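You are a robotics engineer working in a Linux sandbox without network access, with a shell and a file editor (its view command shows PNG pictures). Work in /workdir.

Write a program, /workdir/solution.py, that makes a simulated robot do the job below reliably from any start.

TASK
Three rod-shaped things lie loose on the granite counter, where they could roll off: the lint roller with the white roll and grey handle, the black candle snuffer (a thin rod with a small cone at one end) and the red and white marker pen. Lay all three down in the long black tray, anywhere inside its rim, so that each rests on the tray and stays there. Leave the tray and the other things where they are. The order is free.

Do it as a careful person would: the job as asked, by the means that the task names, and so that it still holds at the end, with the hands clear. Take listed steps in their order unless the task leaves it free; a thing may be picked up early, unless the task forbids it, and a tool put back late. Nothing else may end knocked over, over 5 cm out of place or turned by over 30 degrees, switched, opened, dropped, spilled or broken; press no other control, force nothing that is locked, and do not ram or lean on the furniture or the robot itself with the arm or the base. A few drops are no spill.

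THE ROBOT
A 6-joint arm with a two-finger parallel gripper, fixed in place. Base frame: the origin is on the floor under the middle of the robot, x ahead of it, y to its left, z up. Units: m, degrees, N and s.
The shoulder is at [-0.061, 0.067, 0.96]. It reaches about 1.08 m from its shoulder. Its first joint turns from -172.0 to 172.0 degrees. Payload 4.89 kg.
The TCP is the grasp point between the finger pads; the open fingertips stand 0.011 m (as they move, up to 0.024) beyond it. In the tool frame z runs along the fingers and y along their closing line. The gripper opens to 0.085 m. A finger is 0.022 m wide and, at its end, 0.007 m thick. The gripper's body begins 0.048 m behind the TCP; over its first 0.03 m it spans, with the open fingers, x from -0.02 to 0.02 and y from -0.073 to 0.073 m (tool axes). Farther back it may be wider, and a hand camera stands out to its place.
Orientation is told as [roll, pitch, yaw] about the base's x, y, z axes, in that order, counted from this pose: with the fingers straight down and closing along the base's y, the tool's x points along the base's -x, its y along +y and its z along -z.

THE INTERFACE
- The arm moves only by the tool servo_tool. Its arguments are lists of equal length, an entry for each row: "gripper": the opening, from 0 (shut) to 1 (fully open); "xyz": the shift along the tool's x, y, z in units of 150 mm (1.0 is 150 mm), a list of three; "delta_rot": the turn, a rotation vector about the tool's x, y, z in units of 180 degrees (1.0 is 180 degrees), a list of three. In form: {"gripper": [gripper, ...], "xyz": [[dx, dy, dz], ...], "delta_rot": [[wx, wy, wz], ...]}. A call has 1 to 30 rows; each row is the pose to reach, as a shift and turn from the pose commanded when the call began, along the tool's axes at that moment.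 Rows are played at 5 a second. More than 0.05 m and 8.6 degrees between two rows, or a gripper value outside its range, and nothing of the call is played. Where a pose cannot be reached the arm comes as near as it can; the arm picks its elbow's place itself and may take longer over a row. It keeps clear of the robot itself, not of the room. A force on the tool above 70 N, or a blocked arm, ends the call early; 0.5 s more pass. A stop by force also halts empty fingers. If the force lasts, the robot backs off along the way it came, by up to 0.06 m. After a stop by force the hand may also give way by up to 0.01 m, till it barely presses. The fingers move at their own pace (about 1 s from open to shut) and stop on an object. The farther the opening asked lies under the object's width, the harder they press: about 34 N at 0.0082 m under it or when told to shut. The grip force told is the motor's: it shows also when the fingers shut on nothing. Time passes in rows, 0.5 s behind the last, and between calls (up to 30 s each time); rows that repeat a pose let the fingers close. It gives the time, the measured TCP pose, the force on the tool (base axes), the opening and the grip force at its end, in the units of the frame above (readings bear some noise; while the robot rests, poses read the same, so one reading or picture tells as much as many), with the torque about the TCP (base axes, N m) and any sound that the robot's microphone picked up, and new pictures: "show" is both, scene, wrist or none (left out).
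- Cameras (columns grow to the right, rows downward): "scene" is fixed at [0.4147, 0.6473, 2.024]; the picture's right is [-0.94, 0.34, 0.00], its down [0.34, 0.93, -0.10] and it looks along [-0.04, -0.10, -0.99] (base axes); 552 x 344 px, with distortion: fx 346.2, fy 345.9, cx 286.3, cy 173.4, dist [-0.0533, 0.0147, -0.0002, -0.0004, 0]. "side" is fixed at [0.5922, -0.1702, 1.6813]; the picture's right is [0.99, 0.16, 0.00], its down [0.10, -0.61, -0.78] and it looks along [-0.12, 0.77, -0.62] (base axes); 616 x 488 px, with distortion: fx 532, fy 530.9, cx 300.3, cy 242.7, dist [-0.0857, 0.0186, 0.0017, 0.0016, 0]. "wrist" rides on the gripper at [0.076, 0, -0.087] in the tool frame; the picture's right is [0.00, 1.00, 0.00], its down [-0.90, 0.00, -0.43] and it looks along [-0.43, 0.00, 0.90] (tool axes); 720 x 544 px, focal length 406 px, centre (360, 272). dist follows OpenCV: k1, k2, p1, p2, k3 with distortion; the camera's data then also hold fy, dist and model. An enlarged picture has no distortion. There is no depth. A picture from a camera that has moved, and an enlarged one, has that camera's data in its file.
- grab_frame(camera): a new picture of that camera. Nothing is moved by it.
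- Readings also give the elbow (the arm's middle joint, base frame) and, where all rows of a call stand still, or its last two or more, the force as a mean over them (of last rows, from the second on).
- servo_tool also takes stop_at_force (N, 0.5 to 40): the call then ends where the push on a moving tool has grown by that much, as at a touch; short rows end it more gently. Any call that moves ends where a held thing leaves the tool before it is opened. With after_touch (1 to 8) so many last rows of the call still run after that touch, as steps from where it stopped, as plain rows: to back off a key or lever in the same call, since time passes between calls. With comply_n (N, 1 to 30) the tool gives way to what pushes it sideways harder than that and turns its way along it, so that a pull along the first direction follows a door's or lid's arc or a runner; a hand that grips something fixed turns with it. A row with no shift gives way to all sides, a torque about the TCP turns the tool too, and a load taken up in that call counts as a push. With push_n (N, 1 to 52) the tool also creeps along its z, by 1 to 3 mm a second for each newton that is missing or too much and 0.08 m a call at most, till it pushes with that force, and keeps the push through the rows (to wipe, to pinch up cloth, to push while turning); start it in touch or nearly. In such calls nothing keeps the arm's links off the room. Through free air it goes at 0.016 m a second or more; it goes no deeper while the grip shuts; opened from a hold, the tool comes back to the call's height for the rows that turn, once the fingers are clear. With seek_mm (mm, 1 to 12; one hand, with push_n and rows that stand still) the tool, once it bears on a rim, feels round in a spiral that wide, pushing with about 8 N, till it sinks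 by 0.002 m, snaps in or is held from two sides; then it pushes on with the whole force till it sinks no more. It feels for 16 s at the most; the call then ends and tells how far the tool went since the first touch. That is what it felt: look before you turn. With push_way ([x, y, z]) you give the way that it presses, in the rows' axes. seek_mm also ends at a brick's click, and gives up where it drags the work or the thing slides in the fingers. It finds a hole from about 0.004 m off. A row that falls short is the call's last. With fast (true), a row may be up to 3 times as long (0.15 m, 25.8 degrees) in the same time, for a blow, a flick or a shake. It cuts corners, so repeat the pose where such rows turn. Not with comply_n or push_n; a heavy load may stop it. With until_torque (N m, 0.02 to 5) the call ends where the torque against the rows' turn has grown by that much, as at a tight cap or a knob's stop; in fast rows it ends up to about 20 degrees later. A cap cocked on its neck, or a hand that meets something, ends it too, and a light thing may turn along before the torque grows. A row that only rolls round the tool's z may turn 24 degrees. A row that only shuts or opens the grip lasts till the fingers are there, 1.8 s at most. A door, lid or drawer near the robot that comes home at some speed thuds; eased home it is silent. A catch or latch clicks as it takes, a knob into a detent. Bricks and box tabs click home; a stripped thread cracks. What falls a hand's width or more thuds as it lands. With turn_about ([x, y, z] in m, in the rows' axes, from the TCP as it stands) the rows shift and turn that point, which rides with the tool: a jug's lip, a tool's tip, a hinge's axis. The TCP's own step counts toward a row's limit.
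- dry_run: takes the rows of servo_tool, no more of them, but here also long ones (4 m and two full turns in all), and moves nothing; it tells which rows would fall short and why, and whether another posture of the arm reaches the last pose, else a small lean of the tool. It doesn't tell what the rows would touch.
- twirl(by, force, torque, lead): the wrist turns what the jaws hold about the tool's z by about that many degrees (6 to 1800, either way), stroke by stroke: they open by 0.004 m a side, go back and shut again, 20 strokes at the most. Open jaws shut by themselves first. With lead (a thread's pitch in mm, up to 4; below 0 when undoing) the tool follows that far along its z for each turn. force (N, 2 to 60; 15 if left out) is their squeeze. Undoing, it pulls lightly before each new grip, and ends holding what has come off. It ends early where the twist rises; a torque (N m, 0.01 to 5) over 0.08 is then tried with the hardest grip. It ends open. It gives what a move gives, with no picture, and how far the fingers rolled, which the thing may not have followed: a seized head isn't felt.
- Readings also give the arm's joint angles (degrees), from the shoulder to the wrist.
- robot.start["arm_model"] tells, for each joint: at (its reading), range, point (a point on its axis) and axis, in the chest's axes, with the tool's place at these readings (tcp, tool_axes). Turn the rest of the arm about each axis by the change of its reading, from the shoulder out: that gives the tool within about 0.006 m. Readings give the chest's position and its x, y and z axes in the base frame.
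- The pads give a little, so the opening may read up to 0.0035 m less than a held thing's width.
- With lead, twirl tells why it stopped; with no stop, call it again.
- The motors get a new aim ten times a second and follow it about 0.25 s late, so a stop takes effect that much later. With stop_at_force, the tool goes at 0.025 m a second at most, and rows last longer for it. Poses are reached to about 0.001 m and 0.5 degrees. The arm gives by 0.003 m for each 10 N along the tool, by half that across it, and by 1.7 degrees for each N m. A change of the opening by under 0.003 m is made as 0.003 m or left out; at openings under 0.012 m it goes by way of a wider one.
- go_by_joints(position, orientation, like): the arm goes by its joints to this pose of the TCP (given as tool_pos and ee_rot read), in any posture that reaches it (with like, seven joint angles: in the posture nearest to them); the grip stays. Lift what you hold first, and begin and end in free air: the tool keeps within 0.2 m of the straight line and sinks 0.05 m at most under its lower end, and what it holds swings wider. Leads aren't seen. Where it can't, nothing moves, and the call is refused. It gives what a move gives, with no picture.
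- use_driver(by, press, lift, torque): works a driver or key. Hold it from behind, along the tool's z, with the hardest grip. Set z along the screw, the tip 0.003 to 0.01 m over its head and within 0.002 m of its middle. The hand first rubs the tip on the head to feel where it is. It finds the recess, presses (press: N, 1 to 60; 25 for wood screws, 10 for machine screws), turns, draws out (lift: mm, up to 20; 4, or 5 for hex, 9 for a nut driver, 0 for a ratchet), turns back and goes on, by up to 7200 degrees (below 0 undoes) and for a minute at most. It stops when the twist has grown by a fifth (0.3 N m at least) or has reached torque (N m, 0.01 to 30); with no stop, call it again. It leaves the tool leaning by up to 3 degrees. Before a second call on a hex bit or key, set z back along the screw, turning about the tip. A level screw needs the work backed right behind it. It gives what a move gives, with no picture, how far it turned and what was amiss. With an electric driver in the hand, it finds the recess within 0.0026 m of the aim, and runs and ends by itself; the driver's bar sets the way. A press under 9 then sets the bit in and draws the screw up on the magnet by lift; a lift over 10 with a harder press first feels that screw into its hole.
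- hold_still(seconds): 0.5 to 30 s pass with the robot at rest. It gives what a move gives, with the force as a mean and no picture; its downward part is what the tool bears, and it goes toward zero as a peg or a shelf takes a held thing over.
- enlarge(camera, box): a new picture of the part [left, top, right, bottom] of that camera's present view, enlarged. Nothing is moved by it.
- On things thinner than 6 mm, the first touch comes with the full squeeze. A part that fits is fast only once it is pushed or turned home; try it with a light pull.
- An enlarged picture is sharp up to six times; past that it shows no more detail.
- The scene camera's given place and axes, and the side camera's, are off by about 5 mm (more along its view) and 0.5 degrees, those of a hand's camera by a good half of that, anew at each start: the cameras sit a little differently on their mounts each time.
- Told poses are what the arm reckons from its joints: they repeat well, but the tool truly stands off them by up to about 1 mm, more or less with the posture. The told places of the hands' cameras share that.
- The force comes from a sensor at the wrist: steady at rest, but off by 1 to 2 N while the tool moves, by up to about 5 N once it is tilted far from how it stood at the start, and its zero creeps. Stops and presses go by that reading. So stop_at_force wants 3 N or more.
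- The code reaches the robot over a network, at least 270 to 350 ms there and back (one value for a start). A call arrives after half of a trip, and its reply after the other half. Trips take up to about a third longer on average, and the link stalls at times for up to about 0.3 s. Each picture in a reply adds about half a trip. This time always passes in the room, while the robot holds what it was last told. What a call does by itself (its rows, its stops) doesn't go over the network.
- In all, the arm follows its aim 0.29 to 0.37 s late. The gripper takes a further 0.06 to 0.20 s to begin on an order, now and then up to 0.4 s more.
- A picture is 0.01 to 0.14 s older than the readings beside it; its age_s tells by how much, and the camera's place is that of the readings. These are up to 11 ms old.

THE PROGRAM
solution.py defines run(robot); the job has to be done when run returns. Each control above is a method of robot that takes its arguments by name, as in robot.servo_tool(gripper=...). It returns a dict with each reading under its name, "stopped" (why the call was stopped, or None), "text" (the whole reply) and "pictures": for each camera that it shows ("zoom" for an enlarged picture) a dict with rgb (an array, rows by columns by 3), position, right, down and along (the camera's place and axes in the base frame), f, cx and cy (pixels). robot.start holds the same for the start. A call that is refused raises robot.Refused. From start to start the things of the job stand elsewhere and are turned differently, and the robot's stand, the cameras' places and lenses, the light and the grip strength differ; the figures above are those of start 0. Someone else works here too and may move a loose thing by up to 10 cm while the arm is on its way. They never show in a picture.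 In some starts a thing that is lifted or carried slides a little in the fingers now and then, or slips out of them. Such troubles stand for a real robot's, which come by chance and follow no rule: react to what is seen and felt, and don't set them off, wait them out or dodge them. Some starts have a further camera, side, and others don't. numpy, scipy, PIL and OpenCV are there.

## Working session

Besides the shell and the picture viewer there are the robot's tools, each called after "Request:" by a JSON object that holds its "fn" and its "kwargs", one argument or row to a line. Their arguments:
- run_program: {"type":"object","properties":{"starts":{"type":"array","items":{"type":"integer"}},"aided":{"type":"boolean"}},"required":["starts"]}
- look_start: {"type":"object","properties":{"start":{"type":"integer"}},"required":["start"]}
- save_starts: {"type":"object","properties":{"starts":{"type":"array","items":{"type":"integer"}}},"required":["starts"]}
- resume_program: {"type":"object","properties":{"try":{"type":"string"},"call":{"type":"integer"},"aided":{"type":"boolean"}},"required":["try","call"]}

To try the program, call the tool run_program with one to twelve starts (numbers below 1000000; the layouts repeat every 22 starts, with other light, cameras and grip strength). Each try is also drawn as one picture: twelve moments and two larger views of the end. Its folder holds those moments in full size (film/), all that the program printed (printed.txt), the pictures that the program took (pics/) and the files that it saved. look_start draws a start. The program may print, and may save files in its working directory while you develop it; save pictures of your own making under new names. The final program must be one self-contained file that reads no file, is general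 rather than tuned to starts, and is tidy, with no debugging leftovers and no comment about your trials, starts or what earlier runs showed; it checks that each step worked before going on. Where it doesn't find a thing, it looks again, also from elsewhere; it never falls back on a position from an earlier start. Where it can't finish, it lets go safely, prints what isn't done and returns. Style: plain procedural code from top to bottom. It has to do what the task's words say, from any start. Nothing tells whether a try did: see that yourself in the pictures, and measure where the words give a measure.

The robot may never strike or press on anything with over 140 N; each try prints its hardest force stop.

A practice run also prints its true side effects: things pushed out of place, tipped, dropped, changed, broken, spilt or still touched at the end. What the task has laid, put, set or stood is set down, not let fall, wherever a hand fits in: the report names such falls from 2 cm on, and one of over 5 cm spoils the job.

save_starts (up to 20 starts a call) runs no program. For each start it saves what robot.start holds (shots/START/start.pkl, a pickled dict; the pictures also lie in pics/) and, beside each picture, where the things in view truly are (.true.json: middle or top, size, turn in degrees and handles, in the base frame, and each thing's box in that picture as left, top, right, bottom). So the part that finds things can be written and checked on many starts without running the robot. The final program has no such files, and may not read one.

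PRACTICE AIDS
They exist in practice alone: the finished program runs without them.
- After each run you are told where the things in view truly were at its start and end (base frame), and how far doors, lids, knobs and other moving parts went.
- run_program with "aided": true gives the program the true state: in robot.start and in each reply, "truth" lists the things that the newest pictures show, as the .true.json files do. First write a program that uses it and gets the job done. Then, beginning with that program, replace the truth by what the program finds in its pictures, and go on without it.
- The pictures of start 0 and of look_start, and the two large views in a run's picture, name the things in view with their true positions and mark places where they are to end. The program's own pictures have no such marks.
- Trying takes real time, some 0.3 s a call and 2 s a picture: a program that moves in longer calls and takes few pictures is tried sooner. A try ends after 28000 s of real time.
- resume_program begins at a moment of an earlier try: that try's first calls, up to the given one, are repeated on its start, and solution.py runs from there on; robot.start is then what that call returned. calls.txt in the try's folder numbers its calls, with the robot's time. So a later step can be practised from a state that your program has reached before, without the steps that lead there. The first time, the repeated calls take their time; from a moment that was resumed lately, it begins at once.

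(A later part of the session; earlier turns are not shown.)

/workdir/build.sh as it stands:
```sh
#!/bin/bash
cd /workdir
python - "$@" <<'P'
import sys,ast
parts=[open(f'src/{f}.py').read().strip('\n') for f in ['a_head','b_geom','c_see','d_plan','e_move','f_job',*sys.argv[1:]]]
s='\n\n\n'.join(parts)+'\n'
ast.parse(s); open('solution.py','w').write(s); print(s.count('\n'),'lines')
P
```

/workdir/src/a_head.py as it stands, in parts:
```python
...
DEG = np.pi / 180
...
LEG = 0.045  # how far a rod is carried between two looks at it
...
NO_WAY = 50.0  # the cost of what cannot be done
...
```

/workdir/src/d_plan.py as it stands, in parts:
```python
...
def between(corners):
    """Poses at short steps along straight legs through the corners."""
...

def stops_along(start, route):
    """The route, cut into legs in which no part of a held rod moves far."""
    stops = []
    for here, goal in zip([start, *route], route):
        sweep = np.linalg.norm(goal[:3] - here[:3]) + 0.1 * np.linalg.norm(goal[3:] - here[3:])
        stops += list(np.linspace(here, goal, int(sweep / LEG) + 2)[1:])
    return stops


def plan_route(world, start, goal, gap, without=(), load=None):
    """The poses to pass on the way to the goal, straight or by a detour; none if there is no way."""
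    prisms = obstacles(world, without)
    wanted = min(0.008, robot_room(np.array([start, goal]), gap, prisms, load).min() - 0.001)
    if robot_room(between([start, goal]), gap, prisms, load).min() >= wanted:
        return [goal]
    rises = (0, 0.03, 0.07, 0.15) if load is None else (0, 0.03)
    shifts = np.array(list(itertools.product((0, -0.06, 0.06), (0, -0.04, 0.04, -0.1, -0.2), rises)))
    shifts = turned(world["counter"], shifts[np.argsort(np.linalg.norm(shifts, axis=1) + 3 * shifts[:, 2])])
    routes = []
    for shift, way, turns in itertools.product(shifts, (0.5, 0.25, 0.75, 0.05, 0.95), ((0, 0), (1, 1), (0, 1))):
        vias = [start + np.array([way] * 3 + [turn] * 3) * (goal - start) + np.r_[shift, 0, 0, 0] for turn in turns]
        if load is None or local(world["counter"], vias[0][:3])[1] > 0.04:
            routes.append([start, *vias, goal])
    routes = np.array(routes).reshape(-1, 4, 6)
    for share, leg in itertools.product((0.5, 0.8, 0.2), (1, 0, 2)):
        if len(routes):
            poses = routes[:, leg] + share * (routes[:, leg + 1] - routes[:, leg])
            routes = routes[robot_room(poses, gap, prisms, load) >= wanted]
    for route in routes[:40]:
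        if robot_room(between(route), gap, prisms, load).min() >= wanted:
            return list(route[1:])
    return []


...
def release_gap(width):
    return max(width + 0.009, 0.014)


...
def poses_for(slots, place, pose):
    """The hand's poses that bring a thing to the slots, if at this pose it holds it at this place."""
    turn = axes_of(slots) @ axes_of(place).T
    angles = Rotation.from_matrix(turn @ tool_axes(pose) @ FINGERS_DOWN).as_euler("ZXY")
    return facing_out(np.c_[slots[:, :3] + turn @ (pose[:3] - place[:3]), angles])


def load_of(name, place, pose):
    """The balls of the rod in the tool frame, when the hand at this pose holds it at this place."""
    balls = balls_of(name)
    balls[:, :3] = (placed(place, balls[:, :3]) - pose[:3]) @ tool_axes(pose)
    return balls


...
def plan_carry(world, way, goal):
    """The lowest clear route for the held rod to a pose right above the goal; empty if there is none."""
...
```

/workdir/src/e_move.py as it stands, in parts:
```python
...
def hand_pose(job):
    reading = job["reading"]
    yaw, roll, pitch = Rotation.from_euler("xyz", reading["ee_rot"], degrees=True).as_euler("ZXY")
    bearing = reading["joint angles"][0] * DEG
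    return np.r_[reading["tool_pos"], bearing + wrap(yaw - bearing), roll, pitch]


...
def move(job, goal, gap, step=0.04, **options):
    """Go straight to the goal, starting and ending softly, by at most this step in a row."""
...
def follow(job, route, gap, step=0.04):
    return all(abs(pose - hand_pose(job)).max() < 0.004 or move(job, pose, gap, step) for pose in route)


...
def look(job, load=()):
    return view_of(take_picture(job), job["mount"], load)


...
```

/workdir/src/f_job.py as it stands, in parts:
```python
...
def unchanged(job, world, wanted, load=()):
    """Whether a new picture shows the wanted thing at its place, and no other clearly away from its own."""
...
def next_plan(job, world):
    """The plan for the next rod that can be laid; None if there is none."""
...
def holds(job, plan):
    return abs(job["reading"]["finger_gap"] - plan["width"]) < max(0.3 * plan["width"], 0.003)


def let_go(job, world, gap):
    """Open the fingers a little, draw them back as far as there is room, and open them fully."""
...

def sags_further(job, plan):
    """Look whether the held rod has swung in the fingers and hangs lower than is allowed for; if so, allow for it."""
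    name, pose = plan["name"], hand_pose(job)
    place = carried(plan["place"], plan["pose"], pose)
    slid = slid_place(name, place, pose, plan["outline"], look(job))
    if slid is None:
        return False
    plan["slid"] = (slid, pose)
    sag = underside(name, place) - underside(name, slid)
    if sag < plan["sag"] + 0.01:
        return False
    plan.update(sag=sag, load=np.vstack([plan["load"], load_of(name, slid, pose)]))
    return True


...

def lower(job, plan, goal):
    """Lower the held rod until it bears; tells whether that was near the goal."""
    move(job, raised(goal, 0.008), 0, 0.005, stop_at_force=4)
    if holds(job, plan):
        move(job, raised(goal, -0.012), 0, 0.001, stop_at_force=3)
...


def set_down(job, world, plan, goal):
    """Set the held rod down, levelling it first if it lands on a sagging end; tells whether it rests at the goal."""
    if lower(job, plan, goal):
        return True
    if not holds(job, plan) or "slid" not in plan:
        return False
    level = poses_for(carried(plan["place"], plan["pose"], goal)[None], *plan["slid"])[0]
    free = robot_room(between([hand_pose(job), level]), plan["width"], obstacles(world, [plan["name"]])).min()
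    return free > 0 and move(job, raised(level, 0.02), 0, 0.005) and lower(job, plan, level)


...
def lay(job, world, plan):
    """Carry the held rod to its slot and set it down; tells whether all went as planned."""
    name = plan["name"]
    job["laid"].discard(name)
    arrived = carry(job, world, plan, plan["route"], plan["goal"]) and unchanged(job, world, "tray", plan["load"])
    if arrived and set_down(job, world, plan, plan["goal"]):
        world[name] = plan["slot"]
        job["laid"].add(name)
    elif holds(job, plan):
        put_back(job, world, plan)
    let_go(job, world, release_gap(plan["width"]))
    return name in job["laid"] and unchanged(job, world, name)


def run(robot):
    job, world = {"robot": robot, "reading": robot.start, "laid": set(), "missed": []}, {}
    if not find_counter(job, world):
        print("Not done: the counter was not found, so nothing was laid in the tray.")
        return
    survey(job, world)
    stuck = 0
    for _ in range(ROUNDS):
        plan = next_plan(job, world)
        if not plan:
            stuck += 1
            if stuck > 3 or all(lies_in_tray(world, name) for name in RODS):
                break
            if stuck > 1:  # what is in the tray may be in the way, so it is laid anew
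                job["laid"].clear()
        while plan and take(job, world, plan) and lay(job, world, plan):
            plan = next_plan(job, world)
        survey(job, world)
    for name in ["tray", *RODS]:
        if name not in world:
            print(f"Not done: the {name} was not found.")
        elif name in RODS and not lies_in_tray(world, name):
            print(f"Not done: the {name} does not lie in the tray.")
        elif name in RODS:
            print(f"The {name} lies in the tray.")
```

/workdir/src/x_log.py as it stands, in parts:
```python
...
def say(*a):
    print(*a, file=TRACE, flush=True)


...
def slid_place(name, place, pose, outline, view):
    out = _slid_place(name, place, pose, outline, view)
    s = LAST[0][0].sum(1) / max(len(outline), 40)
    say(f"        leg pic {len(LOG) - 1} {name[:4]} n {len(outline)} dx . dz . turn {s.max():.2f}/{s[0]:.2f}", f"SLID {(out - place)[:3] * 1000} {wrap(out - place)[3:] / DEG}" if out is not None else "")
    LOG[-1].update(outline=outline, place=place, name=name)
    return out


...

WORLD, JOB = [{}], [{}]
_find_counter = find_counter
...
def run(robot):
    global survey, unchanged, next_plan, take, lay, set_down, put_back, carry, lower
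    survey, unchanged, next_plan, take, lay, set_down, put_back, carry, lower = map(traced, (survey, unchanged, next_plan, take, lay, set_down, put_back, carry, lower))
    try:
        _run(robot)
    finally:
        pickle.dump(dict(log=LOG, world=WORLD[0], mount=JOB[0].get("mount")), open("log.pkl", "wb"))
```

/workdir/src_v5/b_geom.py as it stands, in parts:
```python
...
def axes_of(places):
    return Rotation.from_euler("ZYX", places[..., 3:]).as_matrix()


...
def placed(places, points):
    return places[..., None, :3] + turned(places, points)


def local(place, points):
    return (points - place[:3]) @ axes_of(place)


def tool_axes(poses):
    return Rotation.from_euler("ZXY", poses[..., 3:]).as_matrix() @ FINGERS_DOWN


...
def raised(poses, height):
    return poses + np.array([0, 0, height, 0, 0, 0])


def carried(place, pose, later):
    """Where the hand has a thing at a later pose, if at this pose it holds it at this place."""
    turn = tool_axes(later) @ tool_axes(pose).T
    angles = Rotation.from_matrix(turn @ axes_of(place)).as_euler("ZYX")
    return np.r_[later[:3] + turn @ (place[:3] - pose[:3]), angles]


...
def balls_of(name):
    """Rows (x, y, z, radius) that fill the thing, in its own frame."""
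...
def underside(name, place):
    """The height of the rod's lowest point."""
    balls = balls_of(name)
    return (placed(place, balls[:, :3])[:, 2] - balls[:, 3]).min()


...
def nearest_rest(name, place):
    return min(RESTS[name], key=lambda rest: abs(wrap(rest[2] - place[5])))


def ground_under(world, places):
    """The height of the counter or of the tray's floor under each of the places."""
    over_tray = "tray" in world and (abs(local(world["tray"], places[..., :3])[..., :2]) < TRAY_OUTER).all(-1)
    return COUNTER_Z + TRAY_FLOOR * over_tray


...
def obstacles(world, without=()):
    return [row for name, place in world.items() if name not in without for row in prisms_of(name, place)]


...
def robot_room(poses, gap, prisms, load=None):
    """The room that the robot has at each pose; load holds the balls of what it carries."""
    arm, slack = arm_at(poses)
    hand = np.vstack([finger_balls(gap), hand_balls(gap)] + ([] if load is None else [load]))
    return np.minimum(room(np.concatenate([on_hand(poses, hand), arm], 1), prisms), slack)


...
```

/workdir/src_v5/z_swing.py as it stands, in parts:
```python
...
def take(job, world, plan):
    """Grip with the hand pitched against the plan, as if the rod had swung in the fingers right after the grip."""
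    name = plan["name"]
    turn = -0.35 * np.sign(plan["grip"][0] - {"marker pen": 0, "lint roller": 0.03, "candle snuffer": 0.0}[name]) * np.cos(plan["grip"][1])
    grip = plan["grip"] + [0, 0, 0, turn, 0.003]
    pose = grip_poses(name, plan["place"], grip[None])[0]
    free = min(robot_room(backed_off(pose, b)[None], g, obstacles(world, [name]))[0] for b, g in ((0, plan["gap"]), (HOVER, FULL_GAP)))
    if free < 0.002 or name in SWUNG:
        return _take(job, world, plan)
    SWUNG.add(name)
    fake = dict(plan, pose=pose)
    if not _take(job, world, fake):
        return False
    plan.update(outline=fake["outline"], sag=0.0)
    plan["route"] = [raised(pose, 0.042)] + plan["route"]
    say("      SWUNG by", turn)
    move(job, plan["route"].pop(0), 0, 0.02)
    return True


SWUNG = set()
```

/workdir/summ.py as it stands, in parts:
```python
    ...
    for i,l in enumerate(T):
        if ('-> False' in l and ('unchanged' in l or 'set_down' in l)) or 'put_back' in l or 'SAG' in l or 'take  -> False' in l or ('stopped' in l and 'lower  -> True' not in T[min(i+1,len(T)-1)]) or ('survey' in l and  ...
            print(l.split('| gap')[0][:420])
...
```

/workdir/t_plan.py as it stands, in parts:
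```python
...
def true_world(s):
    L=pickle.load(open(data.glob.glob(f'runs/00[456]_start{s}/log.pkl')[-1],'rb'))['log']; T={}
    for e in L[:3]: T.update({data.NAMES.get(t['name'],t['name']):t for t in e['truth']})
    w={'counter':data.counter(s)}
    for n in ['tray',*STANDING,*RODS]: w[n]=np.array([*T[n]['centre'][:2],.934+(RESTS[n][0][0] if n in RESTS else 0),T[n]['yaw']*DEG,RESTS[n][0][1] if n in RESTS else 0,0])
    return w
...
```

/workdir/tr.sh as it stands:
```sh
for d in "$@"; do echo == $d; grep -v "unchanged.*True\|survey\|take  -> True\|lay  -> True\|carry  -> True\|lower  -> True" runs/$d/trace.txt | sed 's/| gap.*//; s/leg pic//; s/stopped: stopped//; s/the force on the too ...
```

View /workdir/v/w45.png

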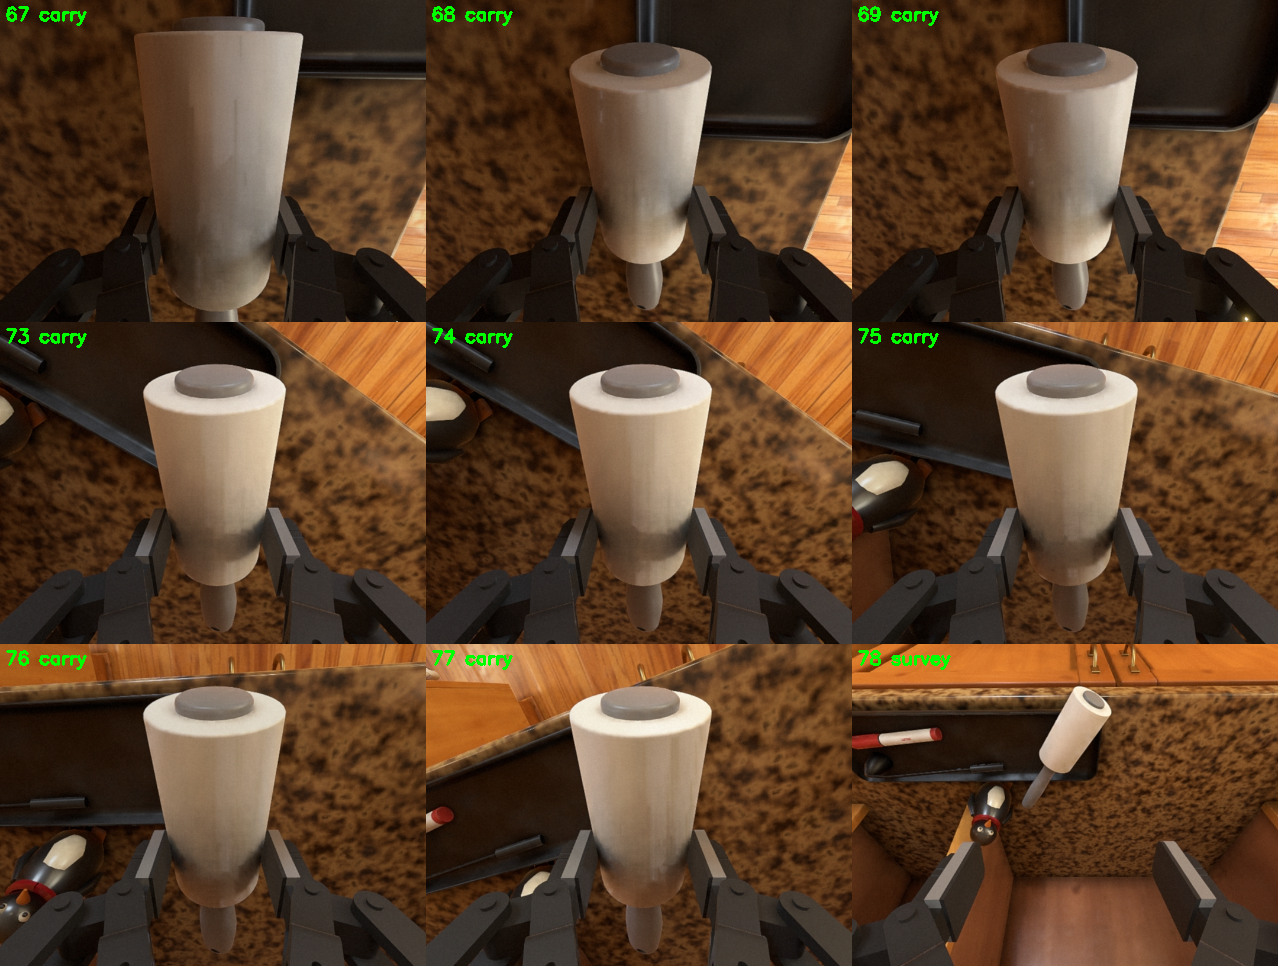

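```bash
cd /workdir && export OMP_NUM_THREADS=1 OPENBLAS_NUM_THREADS=1 && grep -c SLID runs/01[56]*/trace.txt | grep -v ":0"; cat runs/01[56]*/trace.txt | grep -c "leg pic"; cp -r src src_v6 && python - <<'E'
def sub(f,a,b):
    s=open('src/'+f).read(); assert s.count(a)==1,(f,a,s.count(a)); open('src/'+f,'w').write(s.replace(a,b))
s=open('src/d_plan.py').read()
sub('d_plan.py',s[s.index('def stops_along'):s.index('def plan_route')],'''def sweep(start, goal):
    """About how far the ends of a held rod move between two poses."""
    return np.linalg.norm(goal[:3] - start[:3]) + 0.1 * np.linalg.norm(goal[3:] - start[3:])


def stops_along(start, route):
    """The route, cut into legs in which no part of a held rod moves far."""
    return [stop for here, goal in zip([start, *route], route)
            for stop in np.linspace(here, goal, int(sweep(here, goal) / LEG) + 2)[1:]]


''')
open('src/d_plan.py','a').write('''

def resting_poses(world, plan):
    """The hand's poses that set the held rod down: at either end of its route, and in the clear along it."""
    name, place, pose = plan["name"], plan["place"], plan["pose"]
    height, tilt, _ = nearest_rest(name, place)
    places = np.array([carried(place, pose, stop) for stop in stops_along(pose, plan["route"])])
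    places[:, 2], places[:, 4] = ground_under(world, places) + height, tilt
    poses = poses_for(places, place, pose)
    free = robot_room(poses, release_gap(plan["width"]), obstacles(world, [name]), load_of(name, place, pose))
    from_edge = local(world["counter"], placed(places, balls_of(name)[:, :3]))[..., 1].min(1)
    return [pose, plan["goal"], *poses[(free > 0.006) & (from_edge > 0.02)]]


def plan_put_down(world, plan, here, goals):
    """The nearest of the goals to which the held rod has a way, and the route; else the pose right below."""
    for goal in sorted(goals, key=lambda goal: sweep(here, goal)):
        if sweep(here, raised(goal, here[2] - goal[2])) < 0.01:
            return goal, []
        route = plan_carry(world, dict(plan, pose=here), raised(goal, plan["sag"]))
        if route:
            return goal, route
    return raised(here, plan["pose"][2] - here[2]), []
''')
s=open('src/f_job.py').read()
sub('f_job.py',s[s.index('def sags_further'):s.index('def lower')],'''def has_slid(job, plan):
    """Look whether the held rod has slid or swung in the fingers; if so, note in the plan how it hangs now."""
    name, pose = plan["name"], hand_pose(job)
    place = carried(plan["place"], plan["pose"], pose)
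    slid = slid_place(name, place, pose, plan["outline"], look(job))
    if slid is not None:
        plan.update(slid=(slid, pose), sag=max(underside(name, place) - underside(name, slid), 0),
                    load=np.vstack([plan["load"], load_of(name, slid, pose)]))
    return slid is not None


def carry(job, plan):
    """Take the held rod along its route, leg by leg; tells whether it got there, still held as it was taken."""
    return all(move(job, stop, 0, 0.025) and holds(job, plan) and not has_slid(job, plan)
               for stop in stops_along(hand_pose(job), plan["route"]))


''')
s=open('src/f_job.py').read()
sub('f_job.py',s[s.index('def set_down'):s.index('def run(')],'''def put_down(job, world, plan):
    """Set the held rod down where it was taken or, if it has slid, at the nearest clear spot and level."""
    slid = "slid" in plan or has_slid(job, plan)
    goal, route = plan_put_down(world, plan, hand_pose(job), resting_poses(world, plan) if slid else [plan["pose"]])
    if not follow(job, route, 0, 0.025):
        goal = raised(hand_pose(job), goal[2] - hand_pose(job)[2])
    landed_early = holds(job, plan) and not lower(job, plan, goal)
    if slid and landed_early and holds(job, plan):
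        level = poses_for(carried(plan["place"], plan["pose"], goal)[None], *plan["slid"])[0]
        free = robot_room(between([hand_pose(job), level]), plan["width"], obstacles(world, [plan["name"]])).min()
        if free > 0 and move(job, raised(level, 0.02), 0, 0.005):
            lower(job, plan, level)


def lay(job, world, plan):
    """Carry the held rod to its slot and set it down; tells whether all went as planned."""
    name = plan["name"]
    job["laid"].discard(name)
    if carry(job, plan) and unchanged(job, world, "tray", plan["load"]) and lower(job, plan, plan["goal"]):
        world[name] = plan["slot"]
        job["laid"].add(name)
    elif holds(job, plan):
        put_down(job, world, plan)
    let_go(job, world, release_gap(plan["width"]))
    return name in job["laid"] and unchanged(job, world, name)


''')
sub('a_head.py','SAG = 0.015  # how far a held rod may hang too low before that is allowed for','SAG = 0.015  # how far a held rod may hang too low before it is put down and taken anew')
s=open('src/x_log.py').read()
s=s.replace('sags_further','has_slid').replace('set_down, put_back','put_down')
s=s.replace('WORLD, JOB = [{}], [{}]','''_plan_put_down = plan_put_down


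def plan_put_down(world, plan, here, goals):
    out = _plan_put_down(world, plan, here, goals)
    say("      PUT", len(goals), "from", local(world["counter"], here[:3]), "to", local(world["counter"], out[0][:3]), "turn", (out[0] - here)[3:] / DEG, "legs", len(out[1]))
    return out


WORLD, JOB = [{}], [{}]''')
open('src/x_log.py','w').write(s)
s=open('src/z_swing.py').read()
s=s.replace('''    say("      SWUNG by", turn)''','''    say("      SWUNG by", turn)
    BLIND[0] = int(np.random.default_rng(int(1e4 * pose[0])).integers(0, len(stops_along(pose, plan["route"])) + 2)) if name != "candle snuffer" else 3''')
s+='''
BLIND = [0]
_has_slid2 = has_slid


def has_slid(job, plan):
    BLIND[0] -= 1
    return BLIND[0] < 0 and _has_slid2(job, plan)
'''
s=s.replace('''    name = plan["name"]
    turn''','''    name, BLIND[0] = plan["name"], 0
    turn''')
open('src/z_swing.py','w').write(s)
E
sed -i "s/'put_back' in l/'put_down' in l or 'PUT' in l or 'SWUNG' in l/; s/'set_down' in l))/'lower' in l))/" summ.py
cat > w52.py <<'E'
exec(open('t_plan.py').read().split("if __name__")[0])
for s in map(int,sys.argv[1:]):
    w=true_world(s); job={'laid':set(),'missed':[]}
    for k in range(3):
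        p=next_plan(job,w); n=p['name']; G=resting_poses(w,p); out=[]; t=time.time()
        for here in stops_along(p['pose'],p['route']):
            place=carried(p['place'],p['pose'],here); ax=tool_axes(here); R=Rotation.from_rotvec(.3*ax[:,1]).as_matrix()
            slid=np.r_[here[:3]+R@(place[:3]-here[:3])+.015*ax[:,2]*(n!='marker pen'),Rotation.from_matrix(R@axes_of(place)).as_euler('ZYX')]
            q=dict(p,sag=underside(n,place)-underside(n,slid),load=np.vstack([p['load'],load_of(n,slid,here)]))
            g,r=plan_put_down(w,q,here,G); ok=any(g is x for x in G)
            out.append(f"{sweep(here,raised(g,here[2]-g[2]))*100:.0f}"+('' if ok else '!')+(f"^{(max(x[2] for x in r)-here[2])*100:.0f}" if r else ''))
        print(s,n[:4],len(G),*out,f't {time.time()-t:.1f}')
        w[n]=p['slot']; job['laid'].add(n)
E
./build.sh x_log z_swing; python w52.py 0 3 5 9 11 12
```

```text
runs/016_start56/trace.txt:9
1016
1298 lines
0 mark 7 0 4^2 8^2 13^2 17^2 13^2 8^2 4^2 0 0 0 0 0 t 0.0
0 cand 10 0 0 0 0 0 4^5 0 4^5 4^5 8^5 12^5 12^5 8^5 4^5 0 0 t 0.0
0 lint 12 0 0 0 0 0 0 0 0 0 4^4 9^4 14^4 14^4 10^4 7^4 3^4 0 t 0.1
3 mark 5 0 4^2 8^2 4^2 0 0 t 0.0
3 cand 5 0 0 4^4 7^4 11^4 15^4 15^4 19^4 23^4 27^4 31^4 35^4 39^4 0 t 0.3
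3 lint 6 0 0 0 0 4^1 8^1 8^1 6^5 3^6 0 t 0.1
5 mark 10 0 4^2 8^2 12^2 12^2 8^2 4^2 0 0 0 0 4^2 0 0 0 t 0.0
5 cand 8 0 0 0 4^5 0 4^5 0 4^5 8^5 12^5 15^5 15^5 11^5 8^5 4^5 0 t 0.1
5 lint 10 0 0 0 0 0 0 0 4^4 8^4 8^4 11^4 7^4 4^5 0 t 0.1
9 mark 5 0 4^1 8^1 12^1 16^1 20^1 20^1 22^1 17^1 13^1 9^1 4^1 0 0 t 0.1
9 cand 6 0 0 4^3 9^3 9^3 13^4 17^4 22^4 26^5 21^4 17^4 13^4 9^4 4^4 0 0 t 0.1
9 lint 6 0 0 0 4^3 8^3 13^3 17^3 13^3 8^3 4^3 0 t 0.0
11 mark 5 0 4^2 8^2 12^2 17^2 21^2 19^2 15^2 11^2 7^2 7^2 4^2 0 0 0 t 0.1
11 cand 9 0 4^5 8^5 8^5 4^5 0 0 0 4^5 0 4^5 4^5 9^5 9^5 0! 0 0 0 t 0.1
11 lint 7 0 0 0 0 0 4^4 9^4 13^4 17^4 17^4 20^5 23^7 0 t 0.1
12 mark 10 0 4^2 8^2 12^2 8^2 4^2 0 0 0 0 4^2 4^2 0 0 0 t 0.0
12 cand 8 0 0 0 0 4^4 8^4 13^4 17^4 16^4 12^4 12^4 8^4 4^4 0 0 t 0.1
12 lint 6 0 0 0 4^4 7^4 12^4 16^4 21^4 25^4 24^4 19^4 15^4 11^4 7^4 4^5 0 t 0.3
```

Request:
{"fn": "run_program", "kwargs": {
  "starts": [1,16,18,9,12]
}}

```text
start 1: the program ran to its end; ended at 336 s after 165 calls; force stops 0; side effects: none; picture: runs/017_start1/film.png
truly, at the start (base frame, m): candle snuffer middle [0.371, 0.675, 0.956], turned -45.0 degrees; black tray top [0.722, 0.339, 0.938], turned -45.0 degrees; lint roller middle [0.548, 0.726, 0.96], turned 153.0 degrees; marker pen middle [0.508, 0.553, 0.943], turned 3.0 degrees; long black tray middle [0.722, 0.339, 0.945], turned -45.0 degrees; pottery penguin middle [0.778, 0.421, 0.994], turned -75.0 degrees
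truly, at the end (base frame, m): candle snuffer middle [0.746, 0.273, 0.96], turned -43.0 degrees; black tray top [0.722, 0.339, 0.938], turned -45.0 degrees; lint roller middle [0.683, 0.382, 0.964], turned 132.0 degrees; marker pen middle [0.81, 0.278, 0.947], turned 129.0 degrees; long black tray middle [0.722, 0.339, 0.945], turned -45.0 degrees; pottery penguin middle [0.778, 0.421, 0.994], turned -75.0 degrees
The marker pen lies in the tray.
The candle snuffer lies in the tray.
The lint roller lies in the tray.

start 16: the program ran to its end; ended at 419 s after 203 calls; force stops 0; side effects: none; picture: runs/017_start16/film.png
truly, at the start (base frame, m): candle snuffer middle [0.476, 0.739, 0.956], turned -34.0 degrees; black tray top [0.751, 0.451, 0.938], turned -45.0 degrees; lint roller middle [0.543, 0.8, 0.96], turned -45.0 degrees; marker pen middle [0.585, 0.646, 0.943], turned 45.0 degrees
truly, at the end (base frame, m): candle snuffer middle [0.824, 0.421, 0.96], turned -48.0 degrees; black tray top [0.758, 0.444, 0.938], turned -45.0 degrees; lint roller middle [0.716, 0.485, 0.964], turned 138.0 degrees; marker pen middle [0.814, 0.356, 0.947], turned 141.0 degrees; long black tray middle [0.758, 0.444, 0.945], turned -45.0 degrees; pottery penguin middle [0.807, 0.533, 0.994], turned -75.0 degrees
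The marker pen lies in the tray.
The candle snuffer lies in the tray.
The lint roller lies in the tray.

start 18: the program ran to its end; ended at 536 s after 256 calls; force stops 0; side effects: none; picture: runs/017_start18/film.png
truly, at the start (base frame, m): candle snuffer middle [0.311, 0.736, 0.956], turned -45.0 degrees; black tray top [0.662, 0.399, 0.938], turned -45.0 degrees; lint roller middle [0.453, 0.658, 0.96], turned 43.0 degrees; marker pen middle [0.496, 0.593, 0.943], turned 45.0 degrees; cookie tin lid middle [0.301, 0.83, 1.155], turned -45.0 degrees; tall cookie tin middle [0.301, 0.83, 1.048], turned -45.0 degrees
truly, at the end (base frame, m): candle snuffer middle [0.686, 0.334, 0.96], turned -42.0 degrees; black tray top [0.662, 0.399, 0.938], turned -45.0 degrees; lint roller middle [0.622, 0.443, 0.964], turned 132.0 degrees; marker pen middle [0.752, 0.344, 0.948], turned 129.0 degrees; long black tray middle [0.662, 0.399, 0.945], turned -45.0 degrees; pottery penguin middle [0.717, 0.482, 0.994], turned -75.0 degrees
The marker pen lies in the tray.
The candle snuffer lies in the tray.
The lint roller lies in the tray.

start 9: the program ran to its end; ended at 385 s after 195 calls; force stops 0; side effects: none; picture: runs/017_start9/film.png
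truly, at the start (base frame, m): candle snuffer middle [0.36, 0.687, 0.956], turned -45.0 degrees; black tray top [0.711, 0.35, 0.938], turned -45.0 degrees; lint roller middle [0.519, 0.626, 0.96], turned 46.0 degrees; marker pen middle [0.576, 0.577, 0.943], turned 26.0 degrees; long black tray middle [0.711, 0.35, 0.945], turned -45.0 degrees; pottery penguin middle [0.767, 0.432, 0.994], turned -75.0 degrees
truly, at the end (base frame, m): candle snuffer middle [0.735, 0.284, 0.96], turned -42.0 degrees; black tray top [0.711, 0.35, 0.938], turned -45.0 degrees; lint roller middle [0.67, 0.392, 0.964], turned 132.0 degrees; marker pen middle [0.802, 0.294, 0.948], turned 129.0 degrees; long black tray middle [0.711, 0.35, 0.945], turned -45.0 degrees; pottery penguin middle [0.767, 0.432, 0.994], turned -75.0 degrees
The marker pen lies in the tray.
The candle snuffer lies in the tray.
The lint roller lies in the tray.

start 12: the program ran to its end; ended at 590 s after 276 calls; force stops 0; side effects: none; picture: runs/017_start12/film.png
truly, at the start (base frame, m): candle snuffer middle [0.298, 0.717, 0.956], turned -37.0 degrees; black tray top [0.632, 0.429, 0.938], turned -45.0 degrees; lint roller middle [0.424, 0.778, 0.96], turned -45.0 degrees; marker pen middle [0.466, 0.623, 0.943], turned 45.0 degrees; left stocking holder middle [0.732, -0.102, 0.893], turned -45.0 degrees; long black tray middle [0.632, 0.429, 0.945], turned -45.0 degrees
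truly, at the end (base frame, m): candle snuffer middle [0.659, 0.363, 0.96], turned -42.0 degrees; black tray top [0.632, 0.429, 0.938], turned -45.0 degrees; lint roller middle [0.59, 0.469, 0.964], turned 135.0 degrees; marker pen middle [0.723, 0.368, 0.947], turned 129.0 degrees; long black tray middle [0.632, 0.429, 0.945], turned -45.0 degrees; pottery penguin middle [0.688, 0.511, 0.994], turned -75.0 degrees
The marker pen lies in the tray.
The candle snuffer lies in the tray.
The lint roller lies in the tray.
```

```bash
cd /workdir && for d in runs/017_start*; do echo == $d; grep "SWUNG\|SLID\|PUT\|stopped\|lower\|next_plan\|survey" $d/trace.txt | sed 's/| gap.*//; s/ n [0-9]* dx . dz . turn//; s/stopped: stopped//; s/the force on the tool changed by as much/force/; s/ grip .*//; s/cook .*tray/tray/; s/ scores.*//' | cut -c1-170; done | grep -v "lower  -> True\|None"
```

```text
== runs/017_start1
 [21.0] survey  -> pics 0-5 tray 0.65 mark 0.78 cand 0.68 lint 0.67 
 [21.0] next_plan  -> marker pen c=6.7
      SWUNG by 0.35
        leg pic 9 mark 0.74/0.08 SLID [ 0.0385 -2.7324  9.1372] [  2.0625 -18.5666  -0.348 ]
      PUT 13 from [0.2411 0.0688 0.0671] to [0.2404 0.0684 0.0311] turn [ 0.171  -0.2001  0.3021] legs 0
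       in row 8: force a [0.0, 0.2, 0.3] short by [ 0.0003 -0.0006 -0.0046]
       in row 6: force a [0.0, 0.3, 0.4] short by [-0.0003 -0.0003 -0.0236]
 [118.6] survey  -> pics 10-15 tray 0.67 mark 0.78 cand 0.68 lint 0.67 
 [118.6] next_plan  -> marker pen c=6.0
       in row 13: force  [0.5, -0.7, 0.9] short by [ 0.0006 -0.0006 -0.0116]
 [179.6] next_plan  -> candle snuffer c=4.9
       in row 12: force  [0.0, -0.4, 1.6] short by [-0.0002 -0.0001 -0.0126]
 [252.8] next_plan  -> lint roller c=2.7
       in row 12: force  [0.5, -0.4, 1.3] short by [-0.0002  0.0001 -0.0129]
 [335.2] survey  -> pics 63-68 tray 0.67 mark 0.69 cand 0.62 lint 0.69 
== runs/017_start12
 [20.6] survey  -> pics 0-5 tray 0.64 mark 0.73 cand 0.62 lint 0.72 
 [20.6] next_plan  -> marker pen c=6.7
        leg pic 13 mark 0.73/0.05 SLID [  0.9852   2.6683 -13.6753] [-0.4779 10.4489 -0.0437]
      PUT 5 from [0.1345 0.0671 0.0656] to [0.0125 0.0573 0.0253] turn [-25.8192   0.1     -0.    ] legs 2
       in row 11: force  [-0.4, 0.9, -0.9] short by [-0.0008 -0.0002 -0.0149]
       in row 6: force a [-0.3, 0.5, -0.1] short by [-0.0007 -0.0003 -0.032 ]
   [72.9] lower  -> False 
       in row 17: force  [-0.4, 0.6, 0.4] short by [-0.0004  0.0004 -0.0083]
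 [106.7] survey  -> pics 14-19 tray 0.64 mark 0.72 cand 0.62 lint 0.72 
 [106.7] next_plan  -> marker pen c=6.7
        leg pic 24 mark 0.69/0.12 SLID [ -0.9422  -1.7303 -18.9323] [-0.5119 21.0244 -0.095 ]
      PUT 5 from [0.0432 0.0572 0.066 ] to [0.0126 0.0541 0.0253] turn [-6.4572  0.5     0.    ] legs 2
       in row 5: the held thing left the tool; the commande [0.6, 0.4, -0.3] short by [ 0.0002 -0.0004 -0.0004]
 [169.6] survey  -> pics 25-30 tray 0.64 mark 0.69 cand 0.65 lint 0.73 
 [169.6] next_plan  -> marker pen c=7.4
       in row 9: force a [-0.6, -0.2, 0.2] short by [ 0.0003 -0.0005 -0.0012]
       in row 5: force a [0.5, 0.5, 1.4] short by [ 0.0003 -0.0005 -0.0209]
 [243.9] next_plan  -> candle snuffer c=5.1
      SWUNG by -0.35
        leg pic 53 cand 0.63/0.26 SLID [-0.073   0.443  -4.4961] [-0.2195 20.1243 -0.0243]
      PUT 10 from [-0.0304  0.0438  0.08  ] to [-0.0306  0.0438  0.0372] turn [ 0.1023  0.2    -0.4   ] legs 0
       in row 6: force a [-0.9, 0.7, -1.6] short by [ 0.     -0.0007 -0.0234]
       in row 11: force  [0.0, 0.6, -0.4] short by [ 0.0003 -0.0004 -0.0364]
   [281.0] lower  -> False 
       in row 11: force  [0.9, 2.3, -1.0] short by [ 0.0001  0.0004 -0.0125]
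 [315.1] survey  -> pics 54-59 tray 0.63 mark 0.71 cand 0.63 lint 0.73 
 [315.1] next_plan  -> candle snuffer c=4.7
       in row 5: the held thing left the tool; the commande [0.0, 0.8, -0.9] short by [ 0.0003  0.0002 -0.0001]
 [370.0] survey  -> pics 63-68 tray 0.64 mark 0.71 cand 0.63 lint 0.73 
 [370.0] next_plan  -> candle snuffer c=4.5
       in row 12: force  [-0.5, 0.8, 0.7] short by [-0.0008 -0.0004 -0.012 ]
 [436.4] next_plan  -> lint roller c=2.8
      SWUNG by -0.35
        leg pic 88 lint 0.55/-0.00 SLID [-4.0437  1.8337 16.8919] [-2.3044 19.9352 -0.4171]
      PUT 5 from [0.0429 0.1249 0.0682] to [0.1513 0.0772 0.0312] turn [-0.3978 -0.2001 -0.3021] legs 2
       in row 10: force  [0.4, 0.5, -0.1] short by [-0.     -0.0003 -0.0091]
       in row 5: force a [0.1, 0.8, 0.8] short by [-0.0003  0.0003 -0.0291]
   [490.7] lower  -> False 
       in row 14: force  [-0.4, -1.0, -0.2] short by [ 0.      0.0003 -0.0116]
 [525.0] survey  -> pics 89-94 tray 0.66 mark 0.68 cand 0.60 lint 0.71 
 [525.0] next_plan  -> lint roller c=3.7
       in row 12: force  [-0.1, 0.9, 0.2] short by [ 0.0004 -0.0003 -0.0128]
 [589.5] survey  -> pics 102-107 tray 0.64 mark 0.67 cand 0.56 lint 0.71 
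== runs/017_start16
 [21.5] survey  -> pics 0-5 tray 0.59 mark 0.75 cand 0.65 lint 0.75 
 [21.5] next_plan  -> marker pen c=7.8
       in row 13: force  [-0.1, -0.3, 0.9] short by [-0.0001 -0.0002 -0.0126]
 [117.4] next_plan  -> candle snuffer c=4.8
      SWUNG by 0.35
        leg pic 29 cand 0.66/0.24 SLID [-0.8423  0.1111  0.1391] [ 2.5452 20.6107 -0.1132]
      PUT 9 from [0.018  0.068  0.0805] to [-0.0199  0.0732  0.0372] turn [-0.1844 -0.1001 -0.3022] legs 2
       in row 12: force  [0.5, 0.3, 1.4] short by [-0.0005  0.0002 -0.0129]
 [187.2] survey  -> pics 30-35 tray 0.59 mark 0.70 cand 0.66 lint 0.76 
 [187.2] next_plan  -> candle snuffer c=4.9
       in row 13: force  [0.8, 0.2, 0.3] short by [-0.0002 -0.0006 -0.0123]
 [265.7] next_plan  -> lint roller c=3.2
 [311.1] survey  -> pics 56-61 tray 0.60 mark 0.72 cand 0.66 lint 0.72 
 [311.1] next_plan  -> lint roller c=4.9
       in row 11: force  [-1.1, 0.0, 0.5] short by [ 0.0002  0.0003 -0.014 ]
 [418.5] survey  -> pics 83-88 tray 0.61 mark 0.71 cand 0.67 lint 0.76 
== runs/017_start18
 [21.1] survey  -> pics 0-5 tray 0.63 mark 0.72 cand 0.62 lint 0.69 
 [21.1] next_plan  -> marker pen c=6.9
       in row 5: the held thing left the tool; the commande [0.5, 1.0, 0.2] short by [0.0003 0.     0.0004]
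 [81.3] survey  -> pics 9-14 tray 0.66 mark 0.72 cand 0.63 lint 0.69 
 [81.3] next_plan  -> marker pen c=6.9
        leg pic 18 mark 0.60/0.18 SLID [ -1.6974  -1.1439 -19.7842] [-0.4399 12.7245 -0.1256]
      PUT 7 from [0.0535 0.0573 0.0667] to [0.0532 0.0577 0.0269] turn [ 0.1585  0.     -0.2   ] legs 0
       in row 7: force a [0.4, -0.1, 0.3] short by [-0.0002 -0.0001 -0.0168]
       in row 9: force a [0.2, -0.1, 1.2] short by [-0.0002 -0.0002 -0.0338]
   [115.2] lower  -> False 
       in row 19: force  [-0.3, 0.0, 0.8] short by [ 0.0003 -0.0004 -0.0053]
 [150.5] survey  -> pics 19-24 tray 0.65 mark 0.72 cand 0.62 lint 0.68 
 [150.5] next_plan  -> marker pen c=6.7
       in row 5: the held thing left the tool; the commande [0.1, -0.5, 0.0] short by [0.     0.0001 0.    ]
 [206.7] survey  -> pics 28-33 tray 0.64 mark 0.73 cand 0.61 lint 0.70 
 [206.7] next_plan  -> marker pen c=6.7
       in row 14: force  [-0.5, 0.3, 0.5] short by [-0.0006 -0.0004 -0.0112]
 [291.1] next_plan  -> candle snuffer c=4.9
       in row 13: force  [0.3, 0.6, 1.2] short by [ 0.0003 -0.0004 -0.0118]
 [364.9] next_plan  -> lint roller c=2.0
      SWUNG by -0.35
        leg pic 79 lint 0.48/0.00 SLID [ 0.5453  3.8352 17.7303] [ 0.5138 19.8923  0.0023]
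      PUT 3 from [0.0258 0.1481 0.0672] to [-0.0189  0.1685  0.0272] turn [-39.5853   0.      -0.3   ] legs 2
       in row 10: force  [-0.1, 0.4, -1.1] short by [-0.0002 -0.0002 -0.0095]
       in row 5: force a [0.2, 0.3, 0.2] short by [-0.0002 -0.0003 -0.0294]
   [405.0] lower  -> False 
       in row 13: force  [-1.0, 1.4, -0.4] short by [ 0.0002 -0.0004 -0.012 ]
 [439.3] survey  -> pics 80-85 tray 0.63 mark 0.67 cand 0.62 lint 0.70 
 [439.3] next_plan  -> lint roller c=2.4
       in row 11: force  [0.2, 0.2, 0.3] short by [ 0.0002  0.0004 -0.0126]
 [535.5] survey  -> pics 103-108 tray 0.63 mark 0.65 cand 0.59 lint 0.66 
== runs/017_start9
 [21.4] survey  -> pics 0-5 tray 0.63 mark 0.77 cand 0.65 lint 0.74 
 [21.4] next_plan  -> marker pen c=7.6
       in row 13: force  [-0.4, -0.2, 0.7] short by [ 0.0002  0.0002 -0.0126]
 [116.0] next_plan  -> candle snuffer c=5.4
       in row 13: force  [0.0, 0.7, 0.1] short by [-0.      0.0002 -0.0119]
 [200.2] next_plan  -> lint roller c=2.6
      SWUNG by -0.35
       in row 7: force a [0.5, -0.2, -0.7] short by [-0.0006  0.     -0.0087]
       in row 5: force a [0.2, -0.1, 0.0] short by [-0.0006  0.     -0.0287]
  [249.7] lower  -> False 
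      PUT 1 from [0.1625 0.0748 0.0478] to [-0.0522  0.193   0.0271] turn [-88.8859  -0.0938   0.2   ] legs 2
       in row 8: force a [-0.6, -1.4, 0.2] short by [-0.001  -0.     -0.0088]
       in row 5: force a [0.5, -1.3, 0.7] short by [-0.     -0.     -0.0287]
   [259.9] lower  -> False 
 [286.8] survey  -> pics 55-60 tray 0.63 mark 0.76 cand 0.63 lint 0.74 
 [286.8] next_plan  -> lint roller c=2.3
       in row 11: force  [-0.4, -1.0, 0.1] short by [-0.     -0.0005 -0.0125]
 [384.0] survey  -> pics 78-83 tray 0.66 mark 0.74 cand 0.63 lint 0.75 
```

```bash
cd /workdir && ./build.sh x_log && awk 'length>120{print FILENAME": "FNR": "length}' src/[a-f]_*.py; sed -n '/^def take/,$p' src/f_job.py
```

```text
1262 lines
def take(job, world, plan):
    """Go to the rod and grip it; tells whether it is held as planned."""
    name, gap = plan["name"], plan["gap"]
    if travel(job, world, backed_off(plan["pose"], HOVER)) and unchanged(job, world, name):
        set_gap(job, [gap])
        if move(job, plan["pose"], gap, 0.005, stop_at_force=6) and unchanged(job, world, name):
            set_gap(job, [0, 0])
            if holds(job, plan) and unchanged(job, world, name):
                held = carried(plan["place"], plan["pose"], hand_pose(job))
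                plan.update(outline=outline_of(name, held, look(job)), sag=0.0)
                return True
        let_go(job, world, gap)
    job["missed"].append(plan["pose"])
    return False


def has_slid(job, plan):
    """Look whether the held rod has slid or swung in the fingers; if so, note in the plan how it hangs now."""
    name, pose = plan["name"], hand_pose(job)
    place = carried(plan["place"], plan["pose"], pose)
    slid = slid_place(name, place, pose, plan["outline"], look(job))
    if slid is not None:
        plan.update(slid=(slid, pose), sag=max(underside(name, place) - underside(name, slid), 0),
                    load=np.vstack([plan["load"], load_of(name, slid, pose)]))
    return slid is not None


def carry(job, plan):
    """Take the held rod along its route, leg by leg; tells whether it got there, still held as it was taken."""
    return all(move(job, stop, 0, 0.025) and holds(job, plan) and not has_slid(job, plan)
               for stop in stops_along(hand_pose(job), plan["route"]))


def lower(job, plan, goal):
    """Lower the held rod until it bears; tells whether that was near the goal."""
    move(job, raised(goal, 0.008), 0, 0.005, stop_at_force=4)
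    if holds(job, plan):
        move(job, raised(goal, -0.012), 0, 0.001, stop_at_force=3)
    return holds(job, plan) and hand_pose(job)[2] < goal[2] + SAG


def put_down(job, world, plan):
    """Set the held rod down where it was taken or, if it has slid, at the nearest clear spot and level."""
    slid = "slid" in plan or has_slid(job, plan)
    goal, route = plan_put_down(world, plan, hand_pose(job), resting_poses(world, plan) if slid else [plan["pose"]])
    if not follow(job, route, 0, 0.025):
        goal = raised(hand_pose(job), goal[2] - hand_pose(job)[2])
    landed_early = holds(job, plan) and not lower(job, plan, goal)
    if slid and landed_early and holds(job, plan):
        level = poses_for(carried(plan["place"], plan["pose"], goal)[None], *plan["slid"])[0]
        free = robot_room(between([hand_pose(job), level]), plan["width"], obstacles(world, [plan["name"]])).min()
        if free > 0 and move(job, raised(level, 0.02), 0, 0.005):
            lower(job, plan, level)


def lay(job, world, plan):
    """Carry the held rod to its slot and set it down; tells whether all went as planned."""
    name = plan["name"]
    job["laid"].discard(name)
    if carry(job, plan) and unchanged(job, world, "tray", plan["load"]) and lower(job, plan, plan["goal"]):
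        world[name] = plan["slot"]
        job["laid"].add(name)
    elif holds(job, plan):
        put_down(job, world, plan)
    let_go(job, world, release_gap(plan["width"]))
    return name in job["laid"] and unchanged(job, world, name)


def run(robot):
    job, world = {"robot": robot, "reading": robot.start, "laid": set(), "missed": []}, {}
    if not find_counter(job, world):
        print("Not done: the counter was not found, so nothing was laid in the tray.")
        return
    survey(job, world)
    stuck = 0
    for _ in range(ROUNDS):
        plan = next_plan(job, world)
        if not plan:
            stuck += 1
            if stuck > 3 or all(lies_in_tray(world, name) for name in RODS):
                break
            if stuck > 1:  # what is in the tray may be in the way, so it is laid anew
                job["laid"].clear()
        while plan and take(job, world, plan) and lay(job, world, plan):
            plan = next_plan(job, world)
        survey(job, world)
    for name in ["tray", *RODS]:
        if name not in world:
            print(f"Not done: the {name} was not found.")
        elif name in RODS and not lies_in_tray(world, name):
            print(f"Not done: the {name} does not lie in the tray.")
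        elif name in RODS:
            print(f"The {name} lies in the tray.")
```

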